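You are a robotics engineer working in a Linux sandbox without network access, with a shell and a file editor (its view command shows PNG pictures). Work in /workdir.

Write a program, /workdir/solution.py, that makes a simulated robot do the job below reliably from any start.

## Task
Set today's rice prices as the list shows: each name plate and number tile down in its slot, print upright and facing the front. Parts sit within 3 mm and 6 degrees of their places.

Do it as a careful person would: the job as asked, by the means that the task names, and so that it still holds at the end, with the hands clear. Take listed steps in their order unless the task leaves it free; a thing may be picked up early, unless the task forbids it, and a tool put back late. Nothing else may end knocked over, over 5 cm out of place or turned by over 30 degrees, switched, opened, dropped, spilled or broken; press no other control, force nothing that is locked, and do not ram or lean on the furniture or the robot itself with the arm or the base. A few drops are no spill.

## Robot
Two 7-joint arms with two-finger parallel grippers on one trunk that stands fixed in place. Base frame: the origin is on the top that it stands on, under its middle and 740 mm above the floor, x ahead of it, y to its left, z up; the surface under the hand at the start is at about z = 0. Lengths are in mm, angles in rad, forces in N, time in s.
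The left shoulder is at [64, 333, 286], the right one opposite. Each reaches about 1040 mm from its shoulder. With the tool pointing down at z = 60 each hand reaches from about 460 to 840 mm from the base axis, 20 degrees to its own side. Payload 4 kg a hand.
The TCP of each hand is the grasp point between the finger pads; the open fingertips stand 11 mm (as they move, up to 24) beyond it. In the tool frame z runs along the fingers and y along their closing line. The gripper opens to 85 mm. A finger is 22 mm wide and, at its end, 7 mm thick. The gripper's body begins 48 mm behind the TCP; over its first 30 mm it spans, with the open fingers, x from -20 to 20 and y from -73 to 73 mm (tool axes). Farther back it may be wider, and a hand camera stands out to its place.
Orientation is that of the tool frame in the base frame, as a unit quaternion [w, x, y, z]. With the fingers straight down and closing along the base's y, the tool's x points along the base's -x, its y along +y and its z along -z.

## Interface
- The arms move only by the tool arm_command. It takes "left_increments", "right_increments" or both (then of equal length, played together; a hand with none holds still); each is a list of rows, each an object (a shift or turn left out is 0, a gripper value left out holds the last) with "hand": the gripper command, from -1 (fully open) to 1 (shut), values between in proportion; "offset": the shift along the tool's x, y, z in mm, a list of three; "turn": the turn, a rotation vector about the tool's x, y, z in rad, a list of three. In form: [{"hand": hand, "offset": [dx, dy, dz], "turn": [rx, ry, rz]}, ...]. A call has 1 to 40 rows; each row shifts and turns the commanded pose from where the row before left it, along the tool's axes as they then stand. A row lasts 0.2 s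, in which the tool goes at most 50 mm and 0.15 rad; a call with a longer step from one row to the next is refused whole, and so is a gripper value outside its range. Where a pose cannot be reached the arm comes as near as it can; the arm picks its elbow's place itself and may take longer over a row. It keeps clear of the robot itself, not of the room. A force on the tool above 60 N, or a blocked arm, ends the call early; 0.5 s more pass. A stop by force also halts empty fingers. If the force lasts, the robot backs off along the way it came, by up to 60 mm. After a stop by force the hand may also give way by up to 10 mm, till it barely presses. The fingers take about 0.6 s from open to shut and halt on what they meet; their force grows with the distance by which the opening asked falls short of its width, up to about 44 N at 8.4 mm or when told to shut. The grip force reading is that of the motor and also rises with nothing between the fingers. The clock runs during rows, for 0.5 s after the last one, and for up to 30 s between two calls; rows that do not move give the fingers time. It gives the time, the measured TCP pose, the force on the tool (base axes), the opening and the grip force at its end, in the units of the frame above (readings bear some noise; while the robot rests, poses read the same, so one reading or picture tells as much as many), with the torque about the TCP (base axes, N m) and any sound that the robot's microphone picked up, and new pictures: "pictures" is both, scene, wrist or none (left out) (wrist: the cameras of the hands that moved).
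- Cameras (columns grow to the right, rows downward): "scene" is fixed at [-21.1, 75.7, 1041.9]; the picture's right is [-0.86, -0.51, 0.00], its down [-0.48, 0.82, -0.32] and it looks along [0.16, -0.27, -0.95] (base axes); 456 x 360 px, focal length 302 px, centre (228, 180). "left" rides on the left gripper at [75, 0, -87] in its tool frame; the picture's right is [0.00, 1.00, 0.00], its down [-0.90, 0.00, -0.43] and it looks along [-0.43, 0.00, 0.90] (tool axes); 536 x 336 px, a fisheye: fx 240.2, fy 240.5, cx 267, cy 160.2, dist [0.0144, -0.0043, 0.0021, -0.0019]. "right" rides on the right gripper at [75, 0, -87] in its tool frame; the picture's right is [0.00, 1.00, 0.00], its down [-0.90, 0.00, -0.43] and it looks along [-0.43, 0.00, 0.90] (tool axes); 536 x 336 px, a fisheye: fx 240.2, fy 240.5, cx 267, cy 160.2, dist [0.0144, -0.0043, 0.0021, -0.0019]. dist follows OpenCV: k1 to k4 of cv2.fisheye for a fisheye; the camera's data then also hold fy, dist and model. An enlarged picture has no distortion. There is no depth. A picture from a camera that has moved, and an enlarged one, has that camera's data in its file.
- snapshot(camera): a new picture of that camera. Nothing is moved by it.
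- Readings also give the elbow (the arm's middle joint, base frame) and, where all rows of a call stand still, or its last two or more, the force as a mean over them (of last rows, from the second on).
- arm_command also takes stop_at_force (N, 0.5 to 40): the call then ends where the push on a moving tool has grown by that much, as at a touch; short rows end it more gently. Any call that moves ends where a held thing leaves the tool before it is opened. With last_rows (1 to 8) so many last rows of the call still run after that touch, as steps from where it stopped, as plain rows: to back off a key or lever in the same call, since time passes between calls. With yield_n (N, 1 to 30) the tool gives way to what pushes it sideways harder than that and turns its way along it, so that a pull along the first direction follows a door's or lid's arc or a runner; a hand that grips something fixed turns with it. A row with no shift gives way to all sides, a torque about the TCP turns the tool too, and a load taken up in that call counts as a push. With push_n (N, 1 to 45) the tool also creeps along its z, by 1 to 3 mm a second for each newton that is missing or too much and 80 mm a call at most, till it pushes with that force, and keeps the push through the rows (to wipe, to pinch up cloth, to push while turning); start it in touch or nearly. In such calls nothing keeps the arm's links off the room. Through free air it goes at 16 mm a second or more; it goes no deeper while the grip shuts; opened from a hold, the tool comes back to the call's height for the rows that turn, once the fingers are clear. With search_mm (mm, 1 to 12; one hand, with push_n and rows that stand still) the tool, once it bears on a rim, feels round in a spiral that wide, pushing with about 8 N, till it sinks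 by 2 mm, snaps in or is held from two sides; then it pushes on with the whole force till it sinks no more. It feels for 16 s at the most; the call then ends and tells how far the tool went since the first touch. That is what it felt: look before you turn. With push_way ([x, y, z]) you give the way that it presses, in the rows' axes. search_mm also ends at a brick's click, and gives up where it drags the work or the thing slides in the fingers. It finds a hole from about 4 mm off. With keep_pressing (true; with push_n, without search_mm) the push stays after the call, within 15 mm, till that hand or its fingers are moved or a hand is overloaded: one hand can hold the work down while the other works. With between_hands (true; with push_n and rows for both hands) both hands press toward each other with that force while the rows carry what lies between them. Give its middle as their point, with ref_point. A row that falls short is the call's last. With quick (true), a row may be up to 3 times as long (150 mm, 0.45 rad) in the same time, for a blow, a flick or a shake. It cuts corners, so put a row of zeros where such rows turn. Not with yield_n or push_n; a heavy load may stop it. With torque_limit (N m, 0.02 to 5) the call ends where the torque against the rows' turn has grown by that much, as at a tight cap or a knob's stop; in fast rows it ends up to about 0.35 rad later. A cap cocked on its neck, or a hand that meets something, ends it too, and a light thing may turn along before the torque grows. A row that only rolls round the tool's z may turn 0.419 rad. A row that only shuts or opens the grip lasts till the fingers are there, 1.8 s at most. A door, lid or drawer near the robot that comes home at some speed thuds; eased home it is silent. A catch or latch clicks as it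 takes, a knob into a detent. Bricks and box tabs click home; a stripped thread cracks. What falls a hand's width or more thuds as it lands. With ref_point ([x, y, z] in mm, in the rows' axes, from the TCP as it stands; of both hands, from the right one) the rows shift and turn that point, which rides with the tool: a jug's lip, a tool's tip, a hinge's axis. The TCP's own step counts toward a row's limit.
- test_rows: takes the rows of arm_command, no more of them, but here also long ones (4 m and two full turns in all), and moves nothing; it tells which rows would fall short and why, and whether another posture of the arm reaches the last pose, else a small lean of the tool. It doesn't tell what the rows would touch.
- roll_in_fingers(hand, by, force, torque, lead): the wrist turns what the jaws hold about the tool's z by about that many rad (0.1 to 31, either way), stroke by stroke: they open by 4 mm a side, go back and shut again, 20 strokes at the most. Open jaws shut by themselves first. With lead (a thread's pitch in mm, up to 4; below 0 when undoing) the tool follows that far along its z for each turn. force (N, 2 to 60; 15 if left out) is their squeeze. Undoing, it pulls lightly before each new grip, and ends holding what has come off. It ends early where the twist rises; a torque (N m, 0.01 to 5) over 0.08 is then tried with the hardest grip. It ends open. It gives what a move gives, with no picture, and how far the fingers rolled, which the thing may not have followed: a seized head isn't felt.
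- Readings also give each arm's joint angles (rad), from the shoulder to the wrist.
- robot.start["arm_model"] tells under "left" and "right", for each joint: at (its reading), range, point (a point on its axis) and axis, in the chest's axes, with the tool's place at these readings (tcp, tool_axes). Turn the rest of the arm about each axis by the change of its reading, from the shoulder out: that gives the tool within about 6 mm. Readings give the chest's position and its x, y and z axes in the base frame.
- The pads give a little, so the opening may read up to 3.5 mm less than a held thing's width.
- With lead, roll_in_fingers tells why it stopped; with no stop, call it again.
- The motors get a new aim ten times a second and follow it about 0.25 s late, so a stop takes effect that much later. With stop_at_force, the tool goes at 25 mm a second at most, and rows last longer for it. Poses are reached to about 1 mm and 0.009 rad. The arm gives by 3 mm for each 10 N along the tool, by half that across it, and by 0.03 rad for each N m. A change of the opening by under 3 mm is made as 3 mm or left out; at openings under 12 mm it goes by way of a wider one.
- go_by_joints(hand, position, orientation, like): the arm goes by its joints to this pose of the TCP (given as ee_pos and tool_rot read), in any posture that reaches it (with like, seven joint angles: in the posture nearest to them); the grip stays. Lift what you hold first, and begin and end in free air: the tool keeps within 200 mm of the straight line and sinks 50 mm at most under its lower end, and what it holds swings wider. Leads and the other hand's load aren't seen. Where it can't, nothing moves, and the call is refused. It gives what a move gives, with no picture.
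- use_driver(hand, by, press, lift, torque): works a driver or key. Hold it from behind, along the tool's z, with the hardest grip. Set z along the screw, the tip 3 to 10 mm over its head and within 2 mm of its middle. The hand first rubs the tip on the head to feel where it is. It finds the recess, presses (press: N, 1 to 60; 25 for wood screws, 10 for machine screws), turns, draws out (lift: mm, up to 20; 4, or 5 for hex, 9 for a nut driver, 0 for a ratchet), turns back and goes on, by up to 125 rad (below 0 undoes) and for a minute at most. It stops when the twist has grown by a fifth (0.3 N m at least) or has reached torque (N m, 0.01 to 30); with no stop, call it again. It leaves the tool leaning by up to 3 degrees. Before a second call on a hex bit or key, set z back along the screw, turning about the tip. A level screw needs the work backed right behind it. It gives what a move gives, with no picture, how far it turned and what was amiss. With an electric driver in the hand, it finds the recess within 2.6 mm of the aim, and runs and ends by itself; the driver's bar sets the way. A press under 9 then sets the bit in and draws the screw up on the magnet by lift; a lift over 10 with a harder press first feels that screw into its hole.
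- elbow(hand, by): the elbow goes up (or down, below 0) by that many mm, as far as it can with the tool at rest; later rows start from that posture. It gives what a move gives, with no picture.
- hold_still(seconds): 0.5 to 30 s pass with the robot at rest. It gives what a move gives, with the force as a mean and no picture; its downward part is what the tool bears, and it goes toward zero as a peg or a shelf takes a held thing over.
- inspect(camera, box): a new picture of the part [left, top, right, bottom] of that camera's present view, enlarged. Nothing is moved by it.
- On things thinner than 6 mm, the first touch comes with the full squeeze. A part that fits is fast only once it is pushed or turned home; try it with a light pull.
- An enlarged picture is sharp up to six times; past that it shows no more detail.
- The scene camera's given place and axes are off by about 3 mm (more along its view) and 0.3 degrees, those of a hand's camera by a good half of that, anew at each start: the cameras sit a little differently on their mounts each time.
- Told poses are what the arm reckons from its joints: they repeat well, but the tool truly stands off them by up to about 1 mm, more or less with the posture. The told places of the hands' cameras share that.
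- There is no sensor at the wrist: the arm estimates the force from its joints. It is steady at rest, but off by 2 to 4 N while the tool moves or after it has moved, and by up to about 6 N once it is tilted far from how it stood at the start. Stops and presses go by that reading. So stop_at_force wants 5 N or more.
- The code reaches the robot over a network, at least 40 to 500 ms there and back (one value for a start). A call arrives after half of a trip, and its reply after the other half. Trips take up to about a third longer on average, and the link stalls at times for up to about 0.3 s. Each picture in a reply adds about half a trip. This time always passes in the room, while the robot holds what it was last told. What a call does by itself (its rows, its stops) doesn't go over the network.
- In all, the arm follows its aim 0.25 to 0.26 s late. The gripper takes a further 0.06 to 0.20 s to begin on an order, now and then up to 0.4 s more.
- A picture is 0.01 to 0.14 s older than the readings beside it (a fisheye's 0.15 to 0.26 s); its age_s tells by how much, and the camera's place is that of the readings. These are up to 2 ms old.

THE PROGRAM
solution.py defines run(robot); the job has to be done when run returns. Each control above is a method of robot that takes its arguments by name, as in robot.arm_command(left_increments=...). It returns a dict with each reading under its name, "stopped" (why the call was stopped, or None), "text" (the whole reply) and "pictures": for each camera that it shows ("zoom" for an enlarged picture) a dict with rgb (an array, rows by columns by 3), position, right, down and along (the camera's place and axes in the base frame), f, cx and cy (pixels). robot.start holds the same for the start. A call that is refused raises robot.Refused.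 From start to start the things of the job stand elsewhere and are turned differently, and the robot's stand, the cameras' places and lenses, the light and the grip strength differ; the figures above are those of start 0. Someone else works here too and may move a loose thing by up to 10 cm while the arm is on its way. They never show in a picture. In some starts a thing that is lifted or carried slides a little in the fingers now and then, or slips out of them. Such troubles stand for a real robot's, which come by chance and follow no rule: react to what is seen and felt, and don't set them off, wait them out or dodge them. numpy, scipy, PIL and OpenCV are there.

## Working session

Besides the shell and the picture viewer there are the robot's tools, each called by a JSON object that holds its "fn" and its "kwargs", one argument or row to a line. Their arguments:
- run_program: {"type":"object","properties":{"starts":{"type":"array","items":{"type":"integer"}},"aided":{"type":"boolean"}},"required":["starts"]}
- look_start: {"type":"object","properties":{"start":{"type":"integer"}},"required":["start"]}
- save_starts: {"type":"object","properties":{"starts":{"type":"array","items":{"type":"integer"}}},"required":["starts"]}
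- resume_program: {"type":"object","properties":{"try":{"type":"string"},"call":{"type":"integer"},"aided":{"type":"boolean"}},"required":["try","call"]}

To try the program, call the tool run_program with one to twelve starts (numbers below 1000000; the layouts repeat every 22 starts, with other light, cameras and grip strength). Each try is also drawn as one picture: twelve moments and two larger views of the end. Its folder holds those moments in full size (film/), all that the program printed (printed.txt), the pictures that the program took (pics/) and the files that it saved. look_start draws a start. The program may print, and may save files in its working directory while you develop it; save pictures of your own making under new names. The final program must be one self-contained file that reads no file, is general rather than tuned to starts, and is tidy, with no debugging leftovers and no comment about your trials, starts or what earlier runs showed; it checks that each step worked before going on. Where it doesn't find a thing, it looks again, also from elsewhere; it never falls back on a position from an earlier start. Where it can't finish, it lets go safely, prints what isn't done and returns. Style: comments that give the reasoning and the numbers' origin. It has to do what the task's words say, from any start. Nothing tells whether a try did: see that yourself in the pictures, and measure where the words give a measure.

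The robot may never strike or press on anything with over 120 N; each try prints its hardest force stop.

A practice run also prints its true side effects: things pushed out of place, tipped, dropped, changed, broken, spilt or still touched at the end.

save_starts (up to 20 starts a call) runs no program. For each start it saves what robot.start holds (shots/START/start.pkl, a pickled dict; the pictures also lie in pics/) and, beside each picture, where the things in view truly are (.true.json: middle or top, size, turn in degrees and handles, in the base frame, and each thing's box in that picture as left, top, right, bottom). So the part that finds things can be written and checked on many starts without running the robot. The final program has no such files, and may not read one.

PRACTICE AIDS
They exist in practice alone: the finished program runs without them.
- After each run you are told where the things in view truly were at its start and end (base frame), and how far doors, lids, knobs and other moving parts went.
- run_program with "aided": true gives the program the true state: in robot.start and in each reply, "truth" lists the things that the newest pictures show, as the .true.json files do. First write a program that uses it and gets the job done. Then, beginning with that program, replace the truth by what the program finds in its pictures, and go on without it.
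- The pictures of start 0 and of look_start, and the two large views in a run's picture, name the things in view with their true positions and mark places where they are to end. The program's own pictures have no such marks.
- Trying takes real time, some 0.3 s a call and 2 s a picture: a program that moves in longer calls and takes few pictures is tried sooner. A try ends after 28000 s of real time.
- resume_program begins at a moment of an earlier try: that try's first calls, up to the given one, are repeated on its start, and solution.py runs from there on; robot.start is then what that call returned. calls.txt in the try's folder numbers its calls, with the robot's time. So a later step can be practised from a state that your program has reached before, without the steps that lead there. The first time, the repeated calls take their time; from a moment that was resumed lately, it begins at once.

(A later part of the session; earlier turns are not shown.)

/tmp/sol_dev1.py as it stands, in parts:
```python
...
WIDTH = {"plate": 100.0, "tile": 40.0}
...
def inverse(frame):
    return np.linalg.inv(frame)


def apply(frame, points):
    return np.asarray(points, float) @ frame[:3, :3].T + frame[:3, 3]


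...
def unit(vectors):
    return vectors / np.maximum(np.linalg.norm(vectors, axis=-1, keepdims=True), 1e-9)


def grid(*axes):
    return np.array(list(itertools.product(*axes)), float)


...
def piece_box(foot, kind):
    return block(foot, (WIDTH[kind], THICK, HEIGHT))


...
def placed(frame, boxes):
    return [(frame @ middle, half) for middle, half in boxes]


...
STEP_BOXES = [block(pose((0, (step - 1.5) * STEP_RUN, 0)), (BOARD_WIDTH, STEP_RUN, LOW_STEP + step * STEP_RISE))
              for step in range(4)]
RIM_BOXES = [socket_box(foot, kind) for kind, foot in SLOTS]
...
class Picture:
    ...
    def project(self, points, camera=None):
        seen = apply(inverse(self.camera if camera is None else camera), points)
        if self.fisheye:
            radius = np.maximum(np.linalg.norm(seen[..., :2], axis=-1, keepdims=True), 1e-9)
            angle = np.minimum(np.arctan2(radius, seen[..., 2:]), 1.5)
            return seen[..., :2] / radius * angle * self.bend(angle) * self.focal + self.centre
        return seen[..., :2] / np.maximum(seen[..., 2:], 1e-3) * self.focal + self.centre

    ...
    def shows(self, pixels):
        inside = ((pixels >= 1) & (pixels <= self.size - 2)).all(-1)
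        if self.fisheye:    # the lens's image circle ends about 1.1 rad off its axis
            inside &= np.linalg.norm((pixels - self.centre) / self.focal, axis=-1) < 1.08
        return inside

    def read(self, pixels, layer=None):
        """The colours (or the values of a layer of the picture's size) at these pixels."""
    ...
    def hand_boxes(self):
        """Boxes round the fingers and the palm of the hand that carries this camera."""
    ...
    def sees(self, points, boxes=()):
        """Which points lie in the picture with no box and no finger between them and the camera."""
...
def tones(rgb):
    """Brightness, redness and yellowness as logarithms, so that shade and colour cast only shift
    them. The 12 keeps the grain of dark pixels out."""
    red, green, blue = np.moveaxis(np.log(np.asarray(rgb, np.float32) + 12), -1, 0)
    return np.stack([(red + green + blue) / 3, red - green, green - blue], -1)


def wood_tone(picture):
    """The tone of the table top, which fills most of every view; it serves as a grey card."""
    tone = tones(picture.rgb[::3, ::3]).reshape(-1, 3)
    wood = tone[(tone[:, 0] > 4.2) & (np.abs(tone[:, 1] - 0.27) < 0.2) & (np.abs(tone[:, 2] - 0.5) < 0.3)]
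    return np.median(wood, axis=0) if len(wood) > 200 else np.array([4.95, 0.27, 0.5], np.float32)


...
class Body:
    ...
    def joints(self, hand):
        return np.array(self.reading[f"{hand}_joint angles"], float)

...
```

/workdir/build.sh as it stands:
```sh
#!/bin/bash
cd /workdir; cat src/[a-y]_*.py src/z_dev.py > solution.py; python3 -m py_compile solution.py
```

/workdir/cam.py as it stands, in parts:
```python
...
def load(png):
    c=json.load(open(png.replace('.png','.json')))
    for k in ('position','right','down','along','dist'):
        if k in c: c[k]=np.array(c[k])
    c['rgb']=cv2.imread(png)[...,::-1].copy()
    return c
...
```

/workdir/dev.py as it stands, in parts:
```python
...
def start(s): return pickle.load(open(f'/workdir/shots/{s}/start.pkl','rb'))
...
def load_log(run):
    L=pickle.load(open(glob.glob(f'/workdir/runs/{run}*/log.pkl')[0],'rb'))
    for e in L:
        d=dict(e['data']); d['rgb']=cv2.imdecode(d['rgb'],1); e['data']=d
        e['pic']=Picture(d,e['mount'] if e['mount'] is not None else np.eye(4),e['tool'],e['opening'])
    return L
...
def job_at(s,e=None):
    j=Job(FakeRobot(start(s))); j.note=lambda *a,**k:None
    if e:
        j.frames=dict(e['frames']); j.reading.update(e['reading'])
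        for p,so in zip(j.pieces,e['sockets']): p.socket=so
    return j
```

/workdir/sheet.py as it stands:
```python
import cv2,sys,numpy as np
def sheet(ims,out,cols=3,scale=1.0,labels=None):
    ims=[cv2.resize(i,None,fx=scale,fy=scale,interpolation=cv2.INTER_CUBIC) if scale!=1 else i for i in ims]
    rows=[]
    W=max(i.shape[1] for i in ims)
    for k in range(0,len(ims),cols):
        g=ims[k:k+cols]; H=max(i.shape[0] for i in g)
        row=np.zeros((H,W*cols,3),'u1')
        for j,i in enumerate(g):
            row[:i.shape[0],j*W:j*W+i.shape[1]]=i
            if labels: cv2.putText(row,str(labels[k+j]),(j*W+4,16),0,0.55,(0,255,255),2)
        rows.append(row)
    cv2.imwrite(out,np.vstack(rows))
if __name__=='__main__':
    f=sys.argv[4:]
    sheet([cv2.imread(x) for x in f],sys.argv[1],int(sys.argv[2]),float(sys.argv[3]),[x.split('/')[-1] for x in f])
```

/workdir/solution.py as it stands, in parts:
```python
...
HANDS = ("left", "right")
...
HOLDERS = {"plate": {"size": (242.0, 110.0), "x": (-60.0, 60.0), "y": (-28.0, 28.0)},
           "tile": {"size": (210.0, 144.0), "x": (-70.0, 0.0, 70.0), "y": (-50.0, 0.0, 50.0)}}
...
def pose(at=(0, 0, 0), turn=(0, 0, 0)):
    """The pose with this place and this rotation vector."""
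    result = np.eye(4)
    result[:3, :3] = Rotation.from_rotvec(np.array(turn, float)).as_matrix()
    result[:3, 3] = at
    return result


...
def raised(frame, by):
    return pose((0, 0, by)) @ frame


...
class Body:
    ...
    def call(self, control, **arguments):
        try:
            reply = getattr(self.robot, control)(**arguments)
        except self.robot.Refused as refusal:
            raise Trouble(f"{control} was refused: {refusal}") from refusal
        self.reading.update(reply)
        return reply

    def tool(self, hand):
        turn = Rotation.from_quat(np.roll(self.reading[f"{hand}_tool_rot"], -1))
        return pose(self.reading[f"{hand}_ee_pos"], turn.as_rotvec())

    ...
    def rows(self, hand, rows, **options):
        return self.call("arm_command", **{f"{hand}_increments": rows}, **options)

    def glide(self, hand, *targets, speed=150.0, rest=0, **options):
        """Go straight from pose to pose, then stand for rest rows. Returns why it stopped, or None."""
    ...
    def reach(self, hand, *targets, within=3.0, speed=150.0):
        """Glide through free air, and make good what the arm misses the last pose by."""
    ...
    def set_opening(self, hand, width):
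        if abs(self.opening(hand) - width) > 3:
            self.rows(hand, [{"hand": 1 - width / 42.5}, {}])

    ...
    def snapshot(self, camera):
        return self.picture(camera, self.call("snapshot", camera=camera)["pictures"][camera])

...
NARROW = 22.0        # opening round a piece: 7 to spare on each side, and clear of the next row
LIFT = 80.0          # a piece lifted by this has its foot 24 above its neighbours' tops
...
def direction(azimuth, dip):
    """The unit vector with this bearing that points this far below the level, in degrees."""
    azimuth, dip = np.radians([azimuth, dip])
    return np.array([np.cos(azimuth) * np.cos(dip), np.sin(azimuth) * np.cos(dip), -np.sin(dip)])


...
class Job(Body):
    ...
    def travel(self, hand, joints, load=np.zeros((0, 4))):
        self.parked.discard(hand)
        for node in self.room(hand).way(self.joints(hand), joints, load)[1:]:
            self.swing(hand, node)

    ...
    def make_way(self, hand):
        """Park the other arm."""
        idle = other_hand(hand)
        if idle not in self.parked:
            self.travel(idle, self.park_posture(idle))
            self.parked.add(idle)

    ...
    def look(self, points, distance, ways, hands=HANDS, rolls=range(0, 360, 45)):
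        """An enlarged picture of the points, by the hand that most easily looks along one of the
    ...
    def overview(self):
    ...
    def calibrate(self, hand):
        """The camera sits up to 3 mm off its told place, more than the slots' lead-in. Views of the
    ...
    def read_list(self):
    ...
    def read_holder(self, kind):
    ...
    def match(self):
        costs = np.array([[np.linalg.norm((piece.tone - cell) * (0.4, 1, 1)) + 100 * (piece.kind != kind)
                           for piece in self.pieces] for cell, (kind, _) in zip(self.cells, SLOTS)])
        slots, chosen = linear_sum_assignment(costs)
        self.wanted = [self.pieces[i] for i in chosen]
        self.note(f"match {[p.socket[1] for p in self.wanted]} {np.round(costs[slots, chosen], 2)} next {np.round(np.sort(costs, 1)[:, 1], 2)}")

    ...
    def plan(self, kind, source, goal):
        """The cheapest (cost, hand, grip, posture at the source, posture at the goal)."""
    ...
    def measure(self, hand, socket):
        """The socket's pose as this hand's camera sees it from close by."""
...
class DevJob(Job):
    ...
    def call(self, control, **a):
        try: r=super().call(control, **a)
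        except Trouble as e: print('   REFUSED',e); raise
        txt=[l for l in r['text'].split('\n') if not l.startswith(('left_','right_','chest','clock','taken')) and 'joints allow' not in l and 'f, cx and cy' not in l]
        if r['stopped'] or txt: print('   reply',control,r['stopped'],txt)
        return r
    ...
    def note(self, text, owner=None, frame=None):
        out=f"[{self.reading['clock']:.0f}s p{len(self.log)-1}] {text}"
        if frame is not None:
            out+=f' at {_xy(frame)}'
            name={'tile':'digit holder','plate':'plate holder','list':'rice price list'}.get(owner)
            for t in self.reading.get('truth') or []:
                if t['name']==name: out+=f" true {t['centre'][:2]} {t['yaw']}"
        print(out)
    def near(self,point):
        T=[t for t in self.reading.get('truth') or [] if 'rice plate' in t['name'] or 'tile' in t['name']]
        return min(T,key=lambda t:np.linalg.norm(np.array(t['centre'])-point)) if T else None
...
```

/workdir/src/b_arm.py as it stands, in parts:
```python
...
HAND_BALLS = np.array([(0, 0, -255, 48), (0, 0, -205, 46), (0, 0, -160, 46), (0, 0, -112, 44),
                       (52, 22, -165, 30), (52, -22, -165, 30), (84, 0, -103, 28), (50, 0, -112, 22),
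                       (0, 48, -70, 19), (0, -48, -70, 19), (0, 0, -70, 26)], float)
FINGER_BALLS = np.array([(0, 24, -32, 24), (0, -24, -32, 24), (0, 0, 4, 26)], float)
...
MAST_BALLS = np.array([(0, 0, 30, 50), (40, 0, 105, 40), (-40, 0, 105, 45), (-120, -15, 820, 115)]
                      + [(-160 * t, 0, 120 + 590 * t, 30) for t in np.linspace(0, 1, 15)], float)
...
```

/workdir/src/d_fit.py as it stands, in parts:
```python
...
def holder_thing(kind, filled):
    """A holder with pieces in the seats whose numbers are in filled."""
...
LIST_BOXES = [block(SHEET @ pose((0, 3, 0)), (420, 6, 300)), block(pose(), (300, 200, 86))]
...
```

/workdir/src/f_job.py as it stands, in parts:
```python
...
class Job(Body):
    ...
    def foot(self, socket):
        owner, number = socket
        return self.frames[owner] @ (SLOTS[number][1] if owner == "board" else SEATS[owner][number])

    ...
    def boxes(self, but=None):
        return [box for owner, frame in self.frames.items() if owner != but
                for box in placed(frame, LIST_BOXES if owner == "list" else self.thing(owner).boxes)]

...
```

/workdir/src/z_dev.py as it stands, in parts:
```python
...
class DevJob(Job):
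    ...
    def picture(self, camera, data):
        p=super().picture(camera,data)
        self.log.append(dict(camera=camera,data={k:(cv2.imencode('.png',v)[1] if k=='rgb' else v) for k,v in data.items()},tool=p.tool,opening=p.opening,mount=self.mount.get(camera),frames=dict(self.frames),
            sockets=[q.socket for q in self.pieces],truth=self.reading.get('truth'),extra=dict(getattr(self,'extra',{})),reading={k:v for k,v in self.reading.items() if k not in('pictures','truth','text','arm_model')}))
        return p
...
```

```bash
cd /workdir && cat > t14.py <<'EOF'
from dev import *
NAMES=['white','sticky','red','brown','4','7','6','2','8','3','5','4','6']
best={}; tone={}
for run in ['006_start0','006_start2']+[f'008_start{s}' for s in (1,3,4,5,6,7)]:
    L=load_log(run); s=int(run.split('start')[1])
    for n,e in enumerate(L):
        if n<10 or e['camera']=='scene' or e['pic'].fisheye: continue
        j=job_at(s,e); p=e['pic']; boxes=j.boxes(); wood=wood_tone(L[1 if e['camera']=='left' else 2]['pic'])
        for k,pc in enumerate(j.pieces):
            if not pc.socket: continue
            F=j.foot(pc.socket); w=WIDTH[pc.kind]
            if not p.shows(p.project(apply(F,[0,0,40]))): continue
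            for face,P in (('front',grid(np.linspace(-w/2+2,w/2-2,12),[-3.5],np.linspace(14,54,10))),('back',grid(np.linspace(-w/2+2,w/2-2,12),[3.5],np.linspace(14,54,10))),('top',grid(np.linspace(-w/2+2,w/2-2,24),[-1,0,1],[56]))):
                P=apply(F,P); ok=p.sees(P,boxes)
                nrm=F[:3,:3]@{'front':(0,-1,0),'back':(0,1,0),'top':(0,0,1)}[face]
                c=unit(p.camera[:3,3]-P.mean(0))@nrm
                if ok.mean()>0.7 and c>0.25:
                    tone.setdefault((NAMES[k],face),[]).append(np.median(tones(p.read(p.project(P[ok]))),0)-wood)
                    if face=='front' and ok.mean()*c>best.get(NAMES[k],(0,))[0]:
                        G=grid(np.arange(60,-4,-.25),[-3.5],np.arange(-52,52,.25))[:,::-1]
                        best[NAMES[k]]=(ok.mean()*c,p.read(p.project(apply(F,G))).reshape(256,416,3).astype('u1')[...,::-1].copy())
for k in sorted(tone):
    t=np.array(tone[k]); print(k,len(t),'med',np.median(t,0),'p5',np.percentile(t,5,0),'p95',np.percentile(t,95,0))
ims=[]
for k,(c,im) in best.items():
    for z in (0,28,56): cv2.line(im,(0,(60-z)*4),(30,(60-z)*4),(255,0,255),1); cv2.line(im,(386,(60-z)*4),(416,(60-z)*4),(255,0,255),1)
    ims.append(im)
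sheet(ims,'view/a.png',4,0.9)
EOF
time python3 t14.py
```

```text
('2', 'back') 40 med [-1.14  0.1   0.1 ] p5 [-1.33  0.07 -0.02] p95 [-0.94  0.22  0.32]
('2', 'front') 7 med [-0.8   0.42  0.83] p5 [-0.95  0.38  0.59] p95 [-0.6   0.44  0.93]
('2', 'top') 76 med [-0.05  0.35  0.32] p5 [-0.55  0.08  0.04] p95 [0.32 0.42 0.63]
('3', 'front') 7 med [-0.36  0.31 -0.45] p5 [-0.49  0.29 -0.47] p95 [-0.18  0.35 -0.38]
('3', 'top') 47 med [ 0.29  0.21 -0.49] p5 [-0.9  -0.44 -0.51] p95 [ 0.55  0.3  -0.34]
('4', 'back') 36 med [-1.3  -0.59  0.04] p5 [-1.42 -0.67 -0.07] p95 [-0.93 -0.46  0.31]
('4', 'front') 18 med [-0.86 -0.63  0.23] p5 [-1.07 -0.8   0.2 ] p95 [-0.62 -0.47  0.26]
('4', 'top') 140 med [-0.31 -0.76  0.11] p5 [-0.74 -0.92 -0.02] p95 [ 0.06 -0.57  0.21]
('5', 'front') 8 med [-0.72 -0.46 -0.85] p5 [-1.03 -0.54 -0.9 ] p95 [-0.5  -0.3  -0.74]
('5', 'top') 88 med [-0.19 -0.6  -0.88] p5 [-1.   -0.79 -0.93] p95 [ 0.16 -0.4   0.12]
('6', 'back') 32 med [-1.43 -0.31 -0.26] p5 [-1.62 -0.36 -0.29] p95 [-1.2   0.07 -0.06]
('6', 'front') 13 med [-1.09 -0.04 -0.18] p5 [-1.37 -0.06 -0.25] p95 [-0.81  0.01 -0.1 ]
('6', 'top') 123 med [-0.53 -0.18 -0.35] p5 [-0.94 -0.78 -0.36] p95 [-0.13 -0.17  0.06]
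('7', 'back') 42 med [-1.25 -0.18 -0.48] p5 [-1.42 -0.24 -0.65] p95 [-1.05 -0.04 -0.42]
('7', 'front') 3 med [-0.45  0.29 -0.98] p5 [-0.5   0.27 -0.98] p95 [-0.37  0.3  -0.9 ]
('7', 'top') 84 med [-0.01  0.16 -0.9 ] p5 [-0.44  0.06 -1.05] p95 [0.21 0.33 0.25]
('8', 'back') 1 med [-0.68 -0.46 -0.14] p5 [-0.68 -0.46 -0.14] p95 [-0.68 -0.46 -0.14]
('8', 'front') 7 med [-0.63 -0.7  -0.29] p5 [-0.9  -1.01 -0.31] p95 [-0.49 -0.51 -0.23]
('8', 'top') 61 med [-0.24 -1.04 -0.33] p5 [-0.55 -1.19 -0.35] p95 [ 0.11 -0.78 -0.3 ]
('brown', 'back') 27 med [-1.27 -0.12 -0.12] p5 [-1.45 -0.14 -0.17] p95 [-1.15 -0.08 -0.08]
('brown', 'front') 17 med [-0.63  0.13  0.07] p5 [-0.83  0.08 -0.02] p95 [-0.3   0.18  0.13]
('brown', 'top') 78 med [-0.22  0.14 -0.06] p5 [-0.63  0.07 -0.15] p95 [0.03 0.18 0.03]
('red', 'front') 18 med [-0.86  0.57 -0.05] p5 [-1.09  0.41 -0.13] p95 [-0.54  0.86  0.04]
('red', 'top') 44 med [-0.52  0.81 -0.23] p5 [-0.76  0.01 -0.28] p95 [-0.19  0.86 -0.09]
('sticky', 'back') 32 med [-0.84 -0.18 -0.03] p5 [-1.17 -0.2  -0.05] p95 [-0.69 -0.16 -0.01]
('sticky', 'front') 8 med [-0.1  -0.06 -0.01] p5 [-0.22 -0.07 -0.03] p95 [ 0.09 -0.05  0.01]
('sticky', 'top') 65 med [ 0.53 -0.15 -0.1 ] p5 [ 0.14 -0.25 -0.26] p95 [ 0.69 -0.11 -0.02]
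('white', 'front') 8 med [-0.17 -0.12 -0.2 ] p5 [-0.5  -0.13 -0.22] p95 [ 0.06 -0.1  -0.18]
('white', 'top') 54 med [ 0.49 -0.18 -0.31] p5 [-0.54 -0.3  -0.5 ] p95 [ 0.75 -0.16 -0.19]
real	0m14.332s
user	0m14.731s
sys	0m0.921s
```

View /workdir/view/a.png

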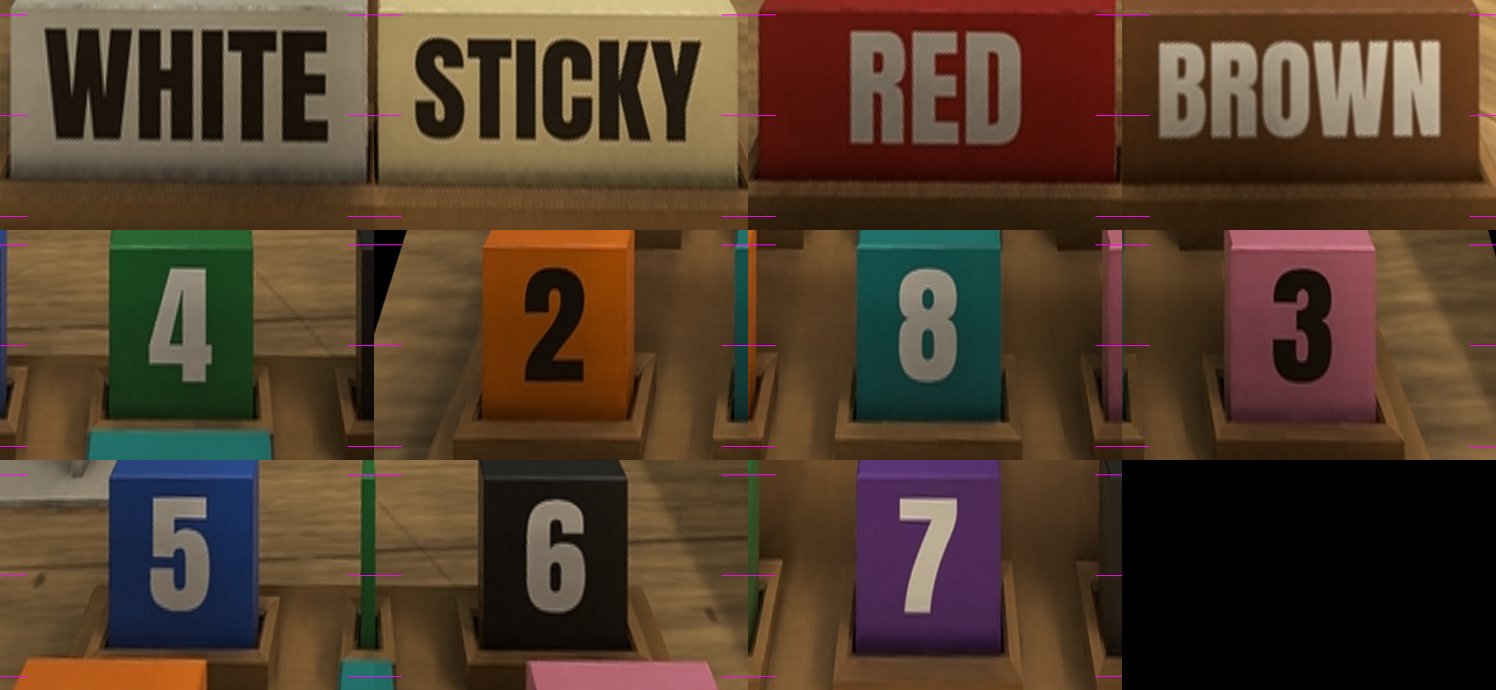

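```bash
cd /workdir && mkdir -p exp && cat > exp/drops.py <<'EOF'

class Drops(DevJob):
    def work(self):
        rng=np.random.default_rng(int(abs(self.robot.start['left_ee_pos'][0])*10))
        self.overview()
        for hand in HANDS: self.calibrate(hand)
        self.read_list()
        for kind in HOLDERS: self.read_holder(kind)
        self.match()
        pickle.dump(dict(tones=[p.tone for p in self.pieces],cells=self.cells),open('tones.pkl','wb'))
        loose=[]
        for slot in rng.permutation(12):
            piece=self.wanted[slot]; goal=('board',int(slot))
            src=self.foot(piece.socket)
            if any(np.linalg.norm(c[:2]-src[:2,3])<75 for c in loose): continue
            cost,hand,grip,take,put=self.plan(piece.kind,src,self.foot(goal))
            if hand is None: continue
            self.hand=hand
            self.make_way(hand); self.set_opening(hand,NARROW); self.travel(hand,take); self.call('hold_still',seconds=0.5)
            foot=self.measure(hand,piece.socket)
            self.reach(hand,foot@grip,within=1.0,speed=100); self.rows(hand,[{'hand':1},{}])
            home=piece.socket; piece.socket=None
            try:
                self.reach(hand,raised(foot@grip,LIFT),speed=100)
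                self.snapshot(hand); name=self.near(self.tool(hand)[:3,3])['name']
                if len(loose)%3==2 or rng.random()<0.4:
                    self.travel(hand,put); self.call('hold_still',seconds=0.5)
                    self.glide(hand,pose((*rng.uniform(-35,35,2),0))@self.tool(hand))
                else:
                    f=rng.uniform(0.1,0.7); d=(self.foot(goal)[:3,3]-src[:3,3])*f; d[2]=40*f
                    self.glide(hand,pose(d)@self.tool(hand))
                self.rows(hand,[{'hand':-0.5},{},{},{},{}])
            except Trouble as e:
                self.note(f'TROUBLE {e}')
            self.call('hold_still',seconds=1)
            self.glide(hand,raised(self.tool(hand),90))
            self.set_opening(hand,85)
            self.extra=dict(drop=len(loose),piece=self.pieces.index(piece),name=name,view='far')
            T=[]
            for cam in (hand,'scene'):
                self.snapshot(cam); T+=[t for t in self.reading['truth'] if t['name']==name]
            known=loose+[apply(self.foot(p.socket),[0,0,28]) for p in self.pieces if p.socket]
            T=[t for t in T if min(np.linalg.norm(np.array(t['centre'])-k) for k in known)>6]
            if not T:
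                self.note(f'DROP {name} unseen'); loose.append(np.array([0,0,-700.])); self.extra={}; continue
            c=np.array(T[0]['centre']); loose.append(c)
            self.note(f"DROP {T[0]} from {self.tool(hand)[:3,3]}")
            self.extra.update(true=T[0],view='near')
            pts=c+grid((-90,90),(-90,90),(-10,30))
            for b0 in (0,120,240):
                try: self.look(pts,260,[(direction(b0+a,d),abs(a)/40+abs(d-62)/20) for a in (0,-30,30) for d in (62,75)])
                except Trouble as e:
                    self.note(f'TROUBLE {e}')
                    if 'stopped' in str(e): raise
            self.extra={}

def run(robot):
    OLD=sys.stdout; BUF=sys.stdout=io.StringIO()
    job=Drops(robot)
    try: job.work()
    except Exception: traceback.print_exc(file=sys.stdout)
    pickle.dump(job.log,open('log.pkl','wb'))
    out=BUF.getvalue(); open('out.txt','w').write(out); sys.stdout=OLD
    print('\n'.join(l[:200] for l in out.split('\n') if any(k in l for k in ('TROUBLE','Trouble','Error','leant'))))
EOF
./build.sh; cat exp/drops.py >> solution.py; cp -r src /tmp/src_v1
```

```text
(no output)
```

{"fn": "run_program", "kwargs": {
  "starts": [8,9,13,14],
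  "aided": true
}}

```text
start 8: the program ran to its end; ended at 472 s after 266 calls; force stops 0; side effects: none; picture: runs/009_start8/film.png
truly, at the start (base frame, mm): red rice plate middle [225.0, 209.0, 48.0], turned -100.0 degrees; white rice plate middle [170.0, 219.0, 48.0], turned -100.0 degrees; brown rice plate middle [204.0, 91.0, 48.0], turned -100.0 degrees; sticky rice plate middle [149.0, 101.0, 48.0], turned -100.0 degrees; number five tile middle [296.0, -338.0, 48.0], turned -99.0 degrees; number two tile middle [247.0, -330.0, 48.0], turned -99.0 degrees; number four tile middle [198.0, -323.0, 48.0], turned -99.0 degrees; number four tile middle [286.0, -407.0, 48.0], turned -99.0 degrees; number eight tile middle [237.0, -399.0, 48.0], turned -99.0 degrees; number seven tile middle [187.0, -392.0, 48.0], turned -99.0 degrees; number six tile middle [276.0, -476.0, 48.0], turned -99.0 degrees; number six tile middle [177.0, -461.0, 48.0], turned -99.0 degrees; rice price list middle [584.0, -137.0, 173.0], turned -84.0 degrees; right clip middle [585.0, 144.0, 53.0], turned to -0.0 degrees (shut 0.0, open 100.0); number three tile middle [226.0, -469.0, 48.0], turned -99.0 degrees; salt carton middle [602.0, -667.0, 45.0], turned -84.0 degrees
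truly, at the end (base frame, mm): red rice plate middle [293.0, 78.0, 28.0], turned -100.0 degrees; white rice plate middle [137.0, -76.0, 7.0], turned -81.0 degrees; brown rice plate middle [181.0, -23.0, 4.0], turned -86.0 degrees; sticky rice plate middle [163.0, 78.0, 48.0], turned -102.0 degrees; number five tile middle [296.0, -338.0, 48.0], turned -99.0 degrees; number two tile middle [252.0, -330.0, 48.0], turned -99.0 degrees; number four tile middle [193.0, -322.0, 48.0], turned -99.0 degrees; number four tile middle [162.0, -148.0, 4.0], turned -86.0 degrees; number eight tile middle [237.0, -399.0, 48.0], turned -98.0 degrees; number seven tile middle [223.0, -345.0, 30.0], turned -9.0 degrees; number six tile middle [314.0, -35.0, 90.0], turned -87.0 degrees; number six tile middle [135.0, -352.0, 4.0], turned 57.0 degrees; digit holder middle [237.0, -399.0, 15.0], turned -99.0 degrees; number three tile middle [226.0, -469.0, 48.0], turned -99.0 degrees; rice price list middle [584.0, -137.0, 173.0], turned -84.0 degrees
truly, parts that move: right clip turns from 0 (shut) to 100 (open) degrees: -0 at the start, -0 to -0 on the way, -0 at the end
[459s p64] TROUBLE no hand gets to a place to look from

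start 9: the program ran to its end; ended at 655 s after 344 calls; force stops 0; side effects: none; picture: runs/009_start9/film.png
truly, at the start (base frame, mm): red rice plate middle [264.0, 165.0, 48.0], turned -93.0 degrees; white rice plate middle [209.0, 167.0, 48.0], turned -93.0 degrees; brown rice plate middle [259.0, 45.0, 48.0], turned -93.0 degrees; sticky rice plate middle [203.0, 47.0, 48.0], turned -93.0 degrees; number five tile middle [281.0, -436.0, 48.0], turned -91.0 degrees; number two tile middle [231.0, -434.0, 48.0], turned -91.0 degrees; number four tile middle [181.0, -433.0, 48.0], turned -91.0 degrees; number four tile middle [280.0, -506.0, 48.0], turned -91.0 degrees; number eight tile middle [230.0, -504.0, 48.0], turned -91.0 degrees; number seven tile middle [180.0, -503.0, 48.0], turned -91.0 degrees; number six tile middle [278.0, -576.0, 48.0], turned -91.0 degrees; number six tile middle [178.0, -573.0, 48.0], turned -91.0 degrees; number three tile middle [228.0, -574.0, 48.0], turned -91.0 degrees; digit holder middle [230.0, -504.0, 15.0], turned -91.0 degrees; rice price list middle [540.0, -270.0, 173.0], turned -83.0 degrees; right clip middle [543.0, 34.0, 53.0], turned to -0.0 degrees (shut 0.0, open 100.0)
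truly, at the end (base frame, mm): red rice plate middle [289.0, -131.0, 106.0], turned -92.0 degrees; white rice plate middle [296.0, -136.0, 97.0], turned -90.0 degrees; brown rice plate middle [250.0, -148.0, 73.0], turned -90.0 degrees; sticky rice plate middle [93.0, -132.0, 4.0], turned -107.0 degrees; number five tile middle [242.0, -367.0, 4.0], turned 128.0 degrees; number two tile middle [231.0, -434.0, 48.0], turned -91.0 degrees; number four tile middle [181.0, -433.0, 48.0], turned -92.0 degrees; number four tile middle [269.0, -363.0, 11.0], turned -16.0 degrees; number eight tile middle [80.0, -226.0, 4.0], turned -61.0 degrees; number seven tile middle [185.0, -372.0, 14.0], turned -19.0 degrees; number six tile middle [248.0, -484.0, 40.0], turned -7.0 degrees; number six tile middle [250.0, -289.0, 75.0], turned -100.0 degrees; plate holder middle [233.0, 106.0, 15.0], turned -92.0 degrees; rice price list middle [540.0, -270.0, 173.0], turned -83.0 degrees; right clip middle [543.0, 34.0, 53.0], turned to -0.0 degrees (shut 0.0, open 100.0); flour carton middle [497.0, 369.0, 45.0], turned -91.0 degrees
truly, parts that move: right clip turns from 0 (shut) to 100 (open) degrees: -0 at the start, -0 to -0 on the way, -0 at the end; left clip turns from 0 (shut) to 100 (open) degrees: -0 at the start, -0 to -0 on the way, -0 at the end
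[133s p15] TROUBLE no hand gets to a place to look from

start 13: the program ran to its end; ended at 482 s after 238 calls; force stops 0; side effects: digit eight is still touched; picture: runs/009_start13/film.png
truly, at the start (base frame, mm): red rice plate middle [398.0, 597.0, 48.0], turned -103.0 degrees; white rice plate middle [343.0, 610.0, 48.0], turned -103.0 degrees; brown rice plate middle [370.0, 480.0, 48.0], turned -103.0 degrees; sticky rice plate middle [316.0, 493.0, 48.0], turned -103.0 degrees; number five tile middle [249.0, 18.0, 48.0], turned -71.0 degrees; number two tile middle [202.0, 2.0, 48.0], turned -71.0 degrees; number four tile middle [155.0, -15.0, 48.0], turned -71.0 degrees; number four tile middle [272.0, -48.0, 48.0], turned -71.0 degrees; number eight tile middle [225.0, -64.0, 48.0], turned -71.0 degrees; number seven tile middle [178.0, -81.0, 48.0], turned -71.0 degrees; number six tile middle [296.0, -114.0, 48.0], turned -71.0 degrees; number six tile middle [201.0, -147.0, 48.0], turned -71.0 degrees; rice price list middle [539.0, 150.0, 173.0], turned -90.0 degrees; right clip middle [572.0, 438.0, 53.0], turned to -0.0 degrees (shut 0.0, open 100.0); box lid middle [596.0, 534.0, 67.0], turned -104.0 degrees; plate holder middle [357.0, 545.0, 15.0], turned -103.0 degrees
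truly, at the end (base frame, mm): 
truly, parts that move: right clip turns from 0 (shut) to 100 (open) degrees: -0 at the start, -0 to -0 on the way, -0 at the end; left clip turns from 0 (shut) to 100 (open) degrees: -0 at the start, -0 to -0 on the way, -0 at the end
TypeError: 'NoneType' object is not subscriptable

start 14: the program ran to its end; ended at 477 s after 265 calls; force stops 0; side effects: none; picture: runs/009_start14/film.png
truly, at the start (base frame, mm): red rice plate middle [187.0, 167.0, 48.0], turned -66.0 degrees; white rice plate middle [136.0, 144.0, 48.0], turned -66.0 degrees; brown rice plate middle [236.0, 58.0, 48.0], turned -66.0 degrees; sticky rice plate middle [185.0, 34.0, 48.0], turned -66.0 degrees; number five tile middle [443.0, -389.0, 48.0], turned -93.0 degrees; number two tile middle [393.0, -387.0, 48.0], turned -93.0 degrees; number four tile middle [343.0, -384.0, 48.0], turned -93.0 degrees; number four tile middle [439.0, -459.0, 48.0], turned -93.0 degrees; number eight tile middle [389.0, -456.0, 48.0], turned -93.0 degrees; number seven tile middle [339.0, -454.0, 48.0], turned -93.0 degrees; number six tile middle [435.0, -529.0, 48.0], turned -93.0 degrees; number six tile middle [335.0, -524.0, 48.0], turned -93.0 degrees; number three tile middle [385.0, -526.0, 48.0], turned -93.0 degrees; digit holder middle [389.0, -456.0, 15.0], turned -93.0 degrees; rice price list middle [624.0, -172.0, 173.0], turned -92.0 degrees; salt carton middle [596.0, -727.0, 45.0], turned -84.0 degrees
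truly, at the end (base frame, mm): red rice plate middle [247.0, 72.0, 48.0], turned -66.0 degrees; white rice plate middle [353.0, -115.0, 122.0], turned -83.0 degrees; brown rice plate middle [236.0, 58.0, 48.0], turned -66.0 degrees; sticky rice plate middle [185.0, 34.0, 48.0], turned -66.0 degrees; number five tile middle [441.0, -389.0, 48.0], turned -93.0 degrees; number two tile middle [372.0, -371.0, 48.0], turned -93.0 degrees; number four tile middle [342.0, -384.0, 48.0], turned -93.0 degrees; number four tile middle [261.0, -245.0, 49.0], turned -85.0 degrees; number eight tile middle [350.0, -245.0, 98.0], turned -87.0 degrees; number seven tile middle [310.0, -394.0, 28.0], turned -90.0 degrees; number six tile middle [313.0, -207.0, 98.0], turned -86.0 degrees; number six tile middle [524.0, -189.0, 8.0], turned -27.0 degrees; digit holder middle [388.0, -456.0, 15.0], turned -93.0 degrees; number three tile middle [384.0, -526.0, 48.0], turned -93.0 degrees; rice price list middle [624.0, -172.0, 173.0], turned -92.0 degrees; flour carton middle [491.0, 412.0, 45.0], turned -86.0 degrees
truly, parts that move: right clip turns from 0 (shut) to 100 (open) degrees: -0 at the start, -0 to -0 on the way, -0 at the end; left clip turns from 0 (shut) to 100 (open) degrees: -0 at the start, -0 to -0 on the way, -0 at the end
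```

```bash
cd /workdir; grep -h "DROP" runs/009_start*/out.txt | sed "s/'size.*'yaw'/yaw/" | cut -c1-190; tail -12 runs/009_start13/out.txt | cut -c1-250; python3 - <<'EOF'
from dev import *
ims=[];lab=[]
for s in (8,9,13,14):
    L=load_log(f'009_start{s}'); seen=set()
    for n,e in enumerate(L):
        x=e['extra']
        if x.get('view')=='near' and x['drop'] not in seen:
            seen.add(x['drop']); ims.append(e['data']['rgb'][90:446,90:446,::-1]); lab.append(f"{s}.{x['drop']} {x['name'].replace('number','').split()[0]}")
sheet(ims,'view/a.png',7,0.62,lab)
EOF
```

```text
[144s p15] DROP {'name': 'number seven tile', 'centre': [105.0, 94.0, 4.0], yaw: 73.0, 'tilt': 90, 'foot_top_z': [0.0, 7.0]} from [184.4  95.6 261. ]
[211s p22] DROP {'name': 'number four tile', 'centre': [264.0, 74.0, 14.0], yaw: 50.0, 'tilt': 90, 'foot_top_z': [0.0, 28.0]} from [231.2  79.4 261.5]
[256s p29] DROP {'name': 'number two tile', 'centre': [137.0, 177.0, 15.0], yaw: -91.0, 'tilt': 113, 'foot_top_z': [0.0, 30.0]} from [194.9 161.9 239.2]
[301s p36] DROP {'name': 'sticky rice plate', 'centre': [223.0, 518.0, 4.0], yaw: 86.0, 'tilt': 90, 'foot_top_z': [0.0, 7.0]} from [246.2 376.6 257.3]
[370s p43] DROP {'name': 'number six tile', 'centre': [250.0, 174.0, 74.0], yaw: -96.0, 'tilt': 0, 'foot_top_z': [46.0, 102.0]} from [249.3 174.1 263.2]
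[418s p50] DROP {'name': 'red rice plate', 'centre': [307.0, 277.0, 98.0], yaw: -96.0, 'tilt': 0, 'foot_top_z': [70.0, 126.0]} from [308.1 277.1 310.3]
[459s p57] DROP number four tile unseen
[110s p15] DROP {'name': 'red rice plate', 'centre': [247.0, 72.0, 48.0], yaw: -66.0, 'tilt': 0, 'foot_top_z': [20.0, 76.0]} from [247.1  72.1 249.5]
[169s p22] DROP {'name': 'white rice plate', 'centre': [353.0, -115.0, 122.0], yaw: -83.0, 'tilt': 0, 'foot_top_z': [94.0, 150.0]} from [ 353.4 -113.2  287.6]
[222s p29] DROP {'name': 'number four tile', 'centre': [261.0, -245.0, 49.0], yaw: -85.0, 'tilt': 20, 'foot_top_z': [22.0, 77.0]} from [ 250.6 -247.9  263. ]
[278s p36] DROP {'name': 'number six tile', 'centre': [313.0, -207.0, 98.0], yaw: -86.0, 'tilt': 0, 'foot_top_z': [70.0, 126.0]} from [ 313.9 -211.4  262.9]
[328s p43] DROP {'name': 'number two tile', 'centre': [373.0, -371.0, 48.0], yaw: -93.0, 'tilt': 0, 'foot_top_z': [20.0, 76.0]} from [ 373.6 -370.6  241.4]
[375s p50] DROP {'name': 'number six tile', 'centre': [524.0, -189.0, 8.0], yaw: -27.0, 'tilt': 90, 'foot_top_z': [4.0, 11.0]} from [ 372.7 -205.8  311.2]
[416s p57] DROP {'name': 'number eight tile', 'centre': [350.0, -245.0, 98.0], yaw: -87.0, 'tilt': 0, 'foot_top_z': [70.0, 126.0]} from [ 350.8 -238.5  311.4]
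[458s p64] DROP {'name': 'number seven tile', 'centre': [310.0, -394.0, 28.0], yaw: -90.0, 'tilt': 0, 'foot_top_z': [0.0, 56.0]} from [ 310.9 -386.2  246.3]
[125s p15] DROP {'name': 'number seven tile', 'centre': [223.0, -345.0, 30.0], yaw: -9.0, 'tilt': 90, 'foot_top_z': [20.0, 40.0]} from [ 199.3 -343.9  245.6]
[169s p22] DROP {'name': 'brown rice plate', 'centre': [181.0, -23.0, 4.0], yaw: -86.0, 'tilt': 90, 'foot_top_z': [0.0, 7.0]} from [260.1 -10.2 262.4]
[218s p29] DROP {'name': 'white rice plate', 'centre': [138.0, -77.0, 8.0], yaw: -79.0, 'tilt': 81, 'foot_top_z': [0.0, 15.0]} from [307.3 -56.1 286.9]
[278s p36] DROP {'name': 'number four tile', 'centre': [162.0, -148.0, 4.0], yaw: -86.0, 'tilt': 90, 'foot_top_z': [0.0, 7.0]} from [ 294.5 -172.6  262.6]
[323s p43] DROP {'name': 'red rice plate', 'centre': [293.0, 78.0, 28.0], yaw: -100.0, 'tilt': 0, 'foot_top_z': [0.0, 56.0]} from [294.7  90.8 254.7]
[372s p50] DROP {'name': 'number six tile', 'centre': [314.0, -35.0, 90.0], yaw: -87.0, 'tilt': 90, 'foot_top_z': [70.0, 110.0]} from [318.4 -90.6 262.6]
[414s p57] DROP {'name': 'sticky rice plate', 'centre': [163.0, 78.0, 48.0], yaw: -102.0, 'tilt': 0, 'foot_top_z': [20.0, 76.0]} from [162.2  76.2 241.3]
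[459s p64] DROP {'name': 'number six tile', 'centre': [135.0, -352.0, 4.0], yaw: 57.0, 'tilt': 90, 'foot_top_z': [0.0, 7.0]} from [ 225.3 -384.6  244.5]
[133s p15] DROP {'name': 'number seven tile', 'centre': [185.0, -372.0, 14.0], yaw: -19.0, 'tilt': 109, 'foot_top_z': [0.0, 29.0]} from [ 180.9 -411.6  248.6]
[176s p21] DROP {'name': 'number five tile', 'centre': [242.0, -367.0, 4.0], yaw: 128.0, 'tilt': 90, 'foot_top_z': [0.0, 7.0]} from [ 280.3 -390.5  245.3]
[229s p28] DROP {'name': 'white rice plate', 'centre': [296.0, -136.0, 97.0], yaw: -90.0, 'tilt': 20, 'foot_top_z': [70.0, 125.0]} from [ 287.2 -134.2  287.6]
[274s p35] DROP {'name': 'number four tile', 'centre': [269.0, -363.0, 11.0], yaw: -16.0, 'tilt': 90, 'foot_top_z': [7.0, 14.0]} from [ 252.4 -385.2  258. ]
[331s p42] DROP {'name': 'number six tile', 'centre': [304.0, -285.0, 122.0], yaw: -93.0, 'tilt': 0, 'foot_top_z': [94.0, 150.0]} from [ 304.4 -274.9  311.2]
[372s p49] DROP {'name': 'number eight tile', 'centre': [80.0, -226.0, 4.0], yaw: -61.0, 'tilt': 90, 'foot_top_z': [0.0, 7.0]} from [ 328.2 -292.8  311. ]
[426s p56] DROP {'name': 'number six tile', 'centre': [248.0, -484.0, 40.0], yaw: -7.0, 'tilt': 90, 'foot_top_z': [20.0, 60.0]} from [ 255.1 -412.9  254.3]
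[508s p63] DROP {'name': 'sticky rice plate', 'centre': [93.0, -132.0, 4.0], yaw: -107.0, 'tilt': 90, 'foot_top_z': [0.0, 7.0]} from [ 186.7 -165.8  239.6]
[588s p70] DROP {'name': 'red rice plate', 'centre': [289.0, -131.0, 106.0], yaw: -92.0, 'tilt': 28, 'foot_top_z': [76.0, 135.0]} from [ 294.2 -110.6  311.8]
[641s p77] DROP {'name': 'brown rice plate', 'centre': [250.0, -148.0, 73.0], yaw: -90.0, 'tilt': 20, 'foot_top_z': [46.0, 101.0]} from [ 240.6 -136.9  263.8]
[445s p54] measure ('tile', 7) support 0.60 like 0.54 moved 0.5 at [225.36 -64.98  -1.83 -70.43] true [225.0, -64.0] -71.0
   reply arm_command None ['heard: thud']
[459s p57] DROP number four tile unseen
[475s p58] measure ('tile', 4) support 0.58 like 0.48 moved 1.1 at [225.21 -63.95  -1.6  -70.54]
Traceback (most recent call last):
  File "solution.py", line 1252, in run
    try: job.work()
         ~~~~~~~~^^
  File "solution.py", line 1217, in work
    self.snapshot(hand); name=self.near(self.tool(hand)[:3,3])['name']
                              ~~~~~~~~~~~~~~~~~~~~~~~~~~~~~~~~^^^^^^^^
TypeError: 'NoneType' object is not subscriptable
```

View /workdir/view/a.png

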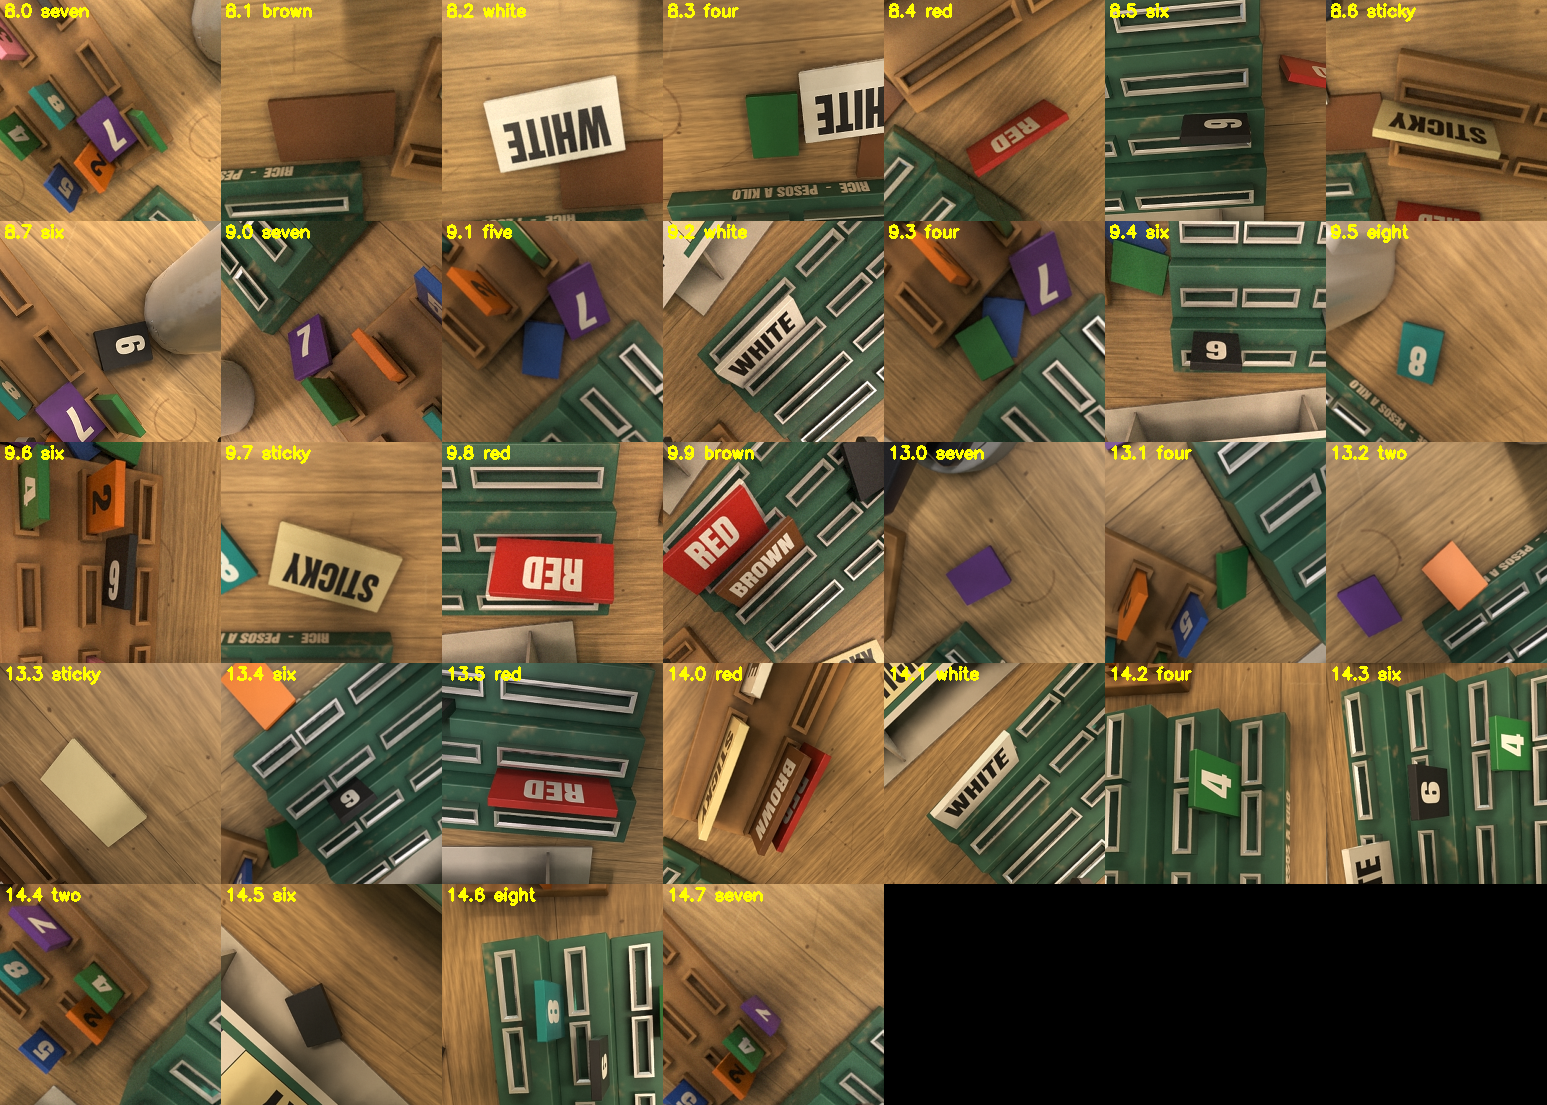

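```bash
cd /workdir && cat > exp/loose.py <<'EOF'
from scipy.ndimage import gaussian_filter
TONE_LOW, TONE_STEP, TONE_BINS = np.array([2.4, -1.7, -1.5]), np.array([0.15, 0.05, 0.05]), (23, 70, 72)

def tone_bins(tone):
    return tuple(np.moveaxis(np.clip((tone - TONE_LOW) / TONE_STEP, 0, np.array(TONE_BINS) - 1).astype(int), -1, 0))

def tone_density(tone, blur):
    counts = np.zeros(TONE_BINS, np.float32)
    np.add.at(counts, tone_bins(tone), 1 / max(len(tone), 1))
    return gaussian_filter(counts, blur)

def shades(tone):
    light, red, yellow = tone
    green = light - (red - yellow) / 3
    linear = (np.maximum(np.exp([green + red, green, green - yellow]) - 12, 1) / 255) ** 2.2
    mix = grid(np.geomspace(0.12, 2.2, 30), (0, 0, 0.006, 0.015, 0.04))
    return tones(255 * np.minimum(mix[:, :1] * (linear + mix[:, 1:]), 1) ** (1 / 2.2))

def render(picture, groups, balls):
    rows, cols = np.mgrid[0:picture.size[1]:2, 0:picture.size[0]:2]
    pixels = np.dstack([cols, rows]) + 0.5
    rays, eye = picture.rays(pixels).astype(np.float32), picture.camera[:3, 3]
    depth = np.where(rays[..., 2] < -0.05, -eye[2] / np.minimum(rays[..., 2], -0.05), 5000)
    label = np.zeros(depth.shape, int)
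    for number, boxes in [(-1, picture.hand_boxes())] + list(enumerate(groups, 1)):
        for middle, half in boxes:
            origin, ray = apply(inverse(middle), eye), rays @ middle[:3, :3] + 1e-9
            one, other = (-half - origin) / ray, (half - origin) / ray
            enter, leave = np.minimum(one, other).max(-1), np.maximum(one, other).min(-1)
            hit = (enter < leave) & (leave > 0) & (enter < depth)
            depth[hit], label[hit] = enter[hit], number
    for ball in balls:
        along = rays @ (ball[:3] - eye)
        hit = ((ball[:3] - eye) @ (ball[:3] - eye) - along ** 2 < ball[3] ** 2) & (along > 0) & (along < depth)
        depth[hit], label[hit] = along[hit], -1
    label[~picture.shows(pixels)] = -1
    return depth.astype(np.float32), label

def evidence(picture, groups, balls, tone):
    depth, label = render(picture, groups, balls)
    seen = tones(cv2.resize(cv2.GaussianBlur(picture.rgb,(0,0),0.7), label.shape[::-1], interpolation=cv2.INTER_AREA))
    own = tone_density(shades(tone), (1, 1.5, 1.8))[tone_bins(seen)]
    odds = np.zeros(label.shape, np.float32)
    for number in np.unique(label[label >= 0]):
        part = label == number
        usual = tone_density(seen[part], (1, 1.0, 1.0))[tone_bins(seen[part])]
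        odds[part] = np.log((own[part] + 1e-5) / (usual * 0.5 + 2e-5))
    return depth, np.clip(odds / 1.5, -1, 1)
EOF
cat > t15.py <<'EOF'
from dev import *
exec(open('exp/loose.py').read())
def cases():
  for s in (8,9,13,14):
    L=load_log(f'009_start{s}'); T=pickle.load(open(f'runs/009_start{s}/tones.pkl','rb'))
    wood={c:wood_tone(L[i]['pic']) for i,c in enumerate(('scene','left','right'))}
    for d in sorted({e['extra']['drop'] for e in L if 'drop' in e['extra']}):
        E=[e for e in L if e['extra'].get('drop')==d]
        near=[e for e in E if e['extra']['view']=='near']
        if not near: continue
        k=E[0]['extra']['piece']
        ref=L[10 if k<4 else 11]['camera']
        yield s,d,k,T['tones'][k]-wood[ref],wood,[e for e in E if e['extra']['view']=='far'],near
def scenery(s,e):
    j=job_at(s,e)
    groups=[placed(j.frames['board'],STEP_BOXES+RIM_BOXES),placed(j.frames['list'],LIST_BOXES[:1])]
    groups+=[placed(j.frames[k],holder_thing(k,[]).boxes) for k in HOLDERS]
    groups+=[[piece_box(j.foot(p.socket),p.kind)] for p in j.pieces if p.socket]
    balls=[MAST_BALLS[:3]]
    for h in HANDS:
        balls.append(j.arms[h].column)
        if h!=e['camera']:
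            m,r=j.arms[h].balls(j.joints(h)[None],np.r_[HAND_BALLS,FINGER_BALLS]); balls.append(np.c_[m[0],r])
    return j,groups,np.concatenate(balls)
if __name__=='__main__':
  ims=[];lab=[]
  for s,d,k,tone,wood,far,near in cases():
    e=near[0]; j,g,b=scenery(s,e); t=time.time()
    depth,odds=evidence(e['pic'],g,b,tone+wood[e['camera']])
    ims.append(np.dstack([np.maximum(-odds,0)*120,np.maximum(odds,0)*255,np.maximum(odds,0)*255]).astype('u1')); lab.append(f'{s}.{d}')
  print(time.time()-t)
  sheet(ims,'view/a.png',7,0.8,lab)
EOF
time python3 t15.py
```

```text
0.2911834716796875
real	0m11.850s
user	0m11.639s
sys	0m0.407s
```

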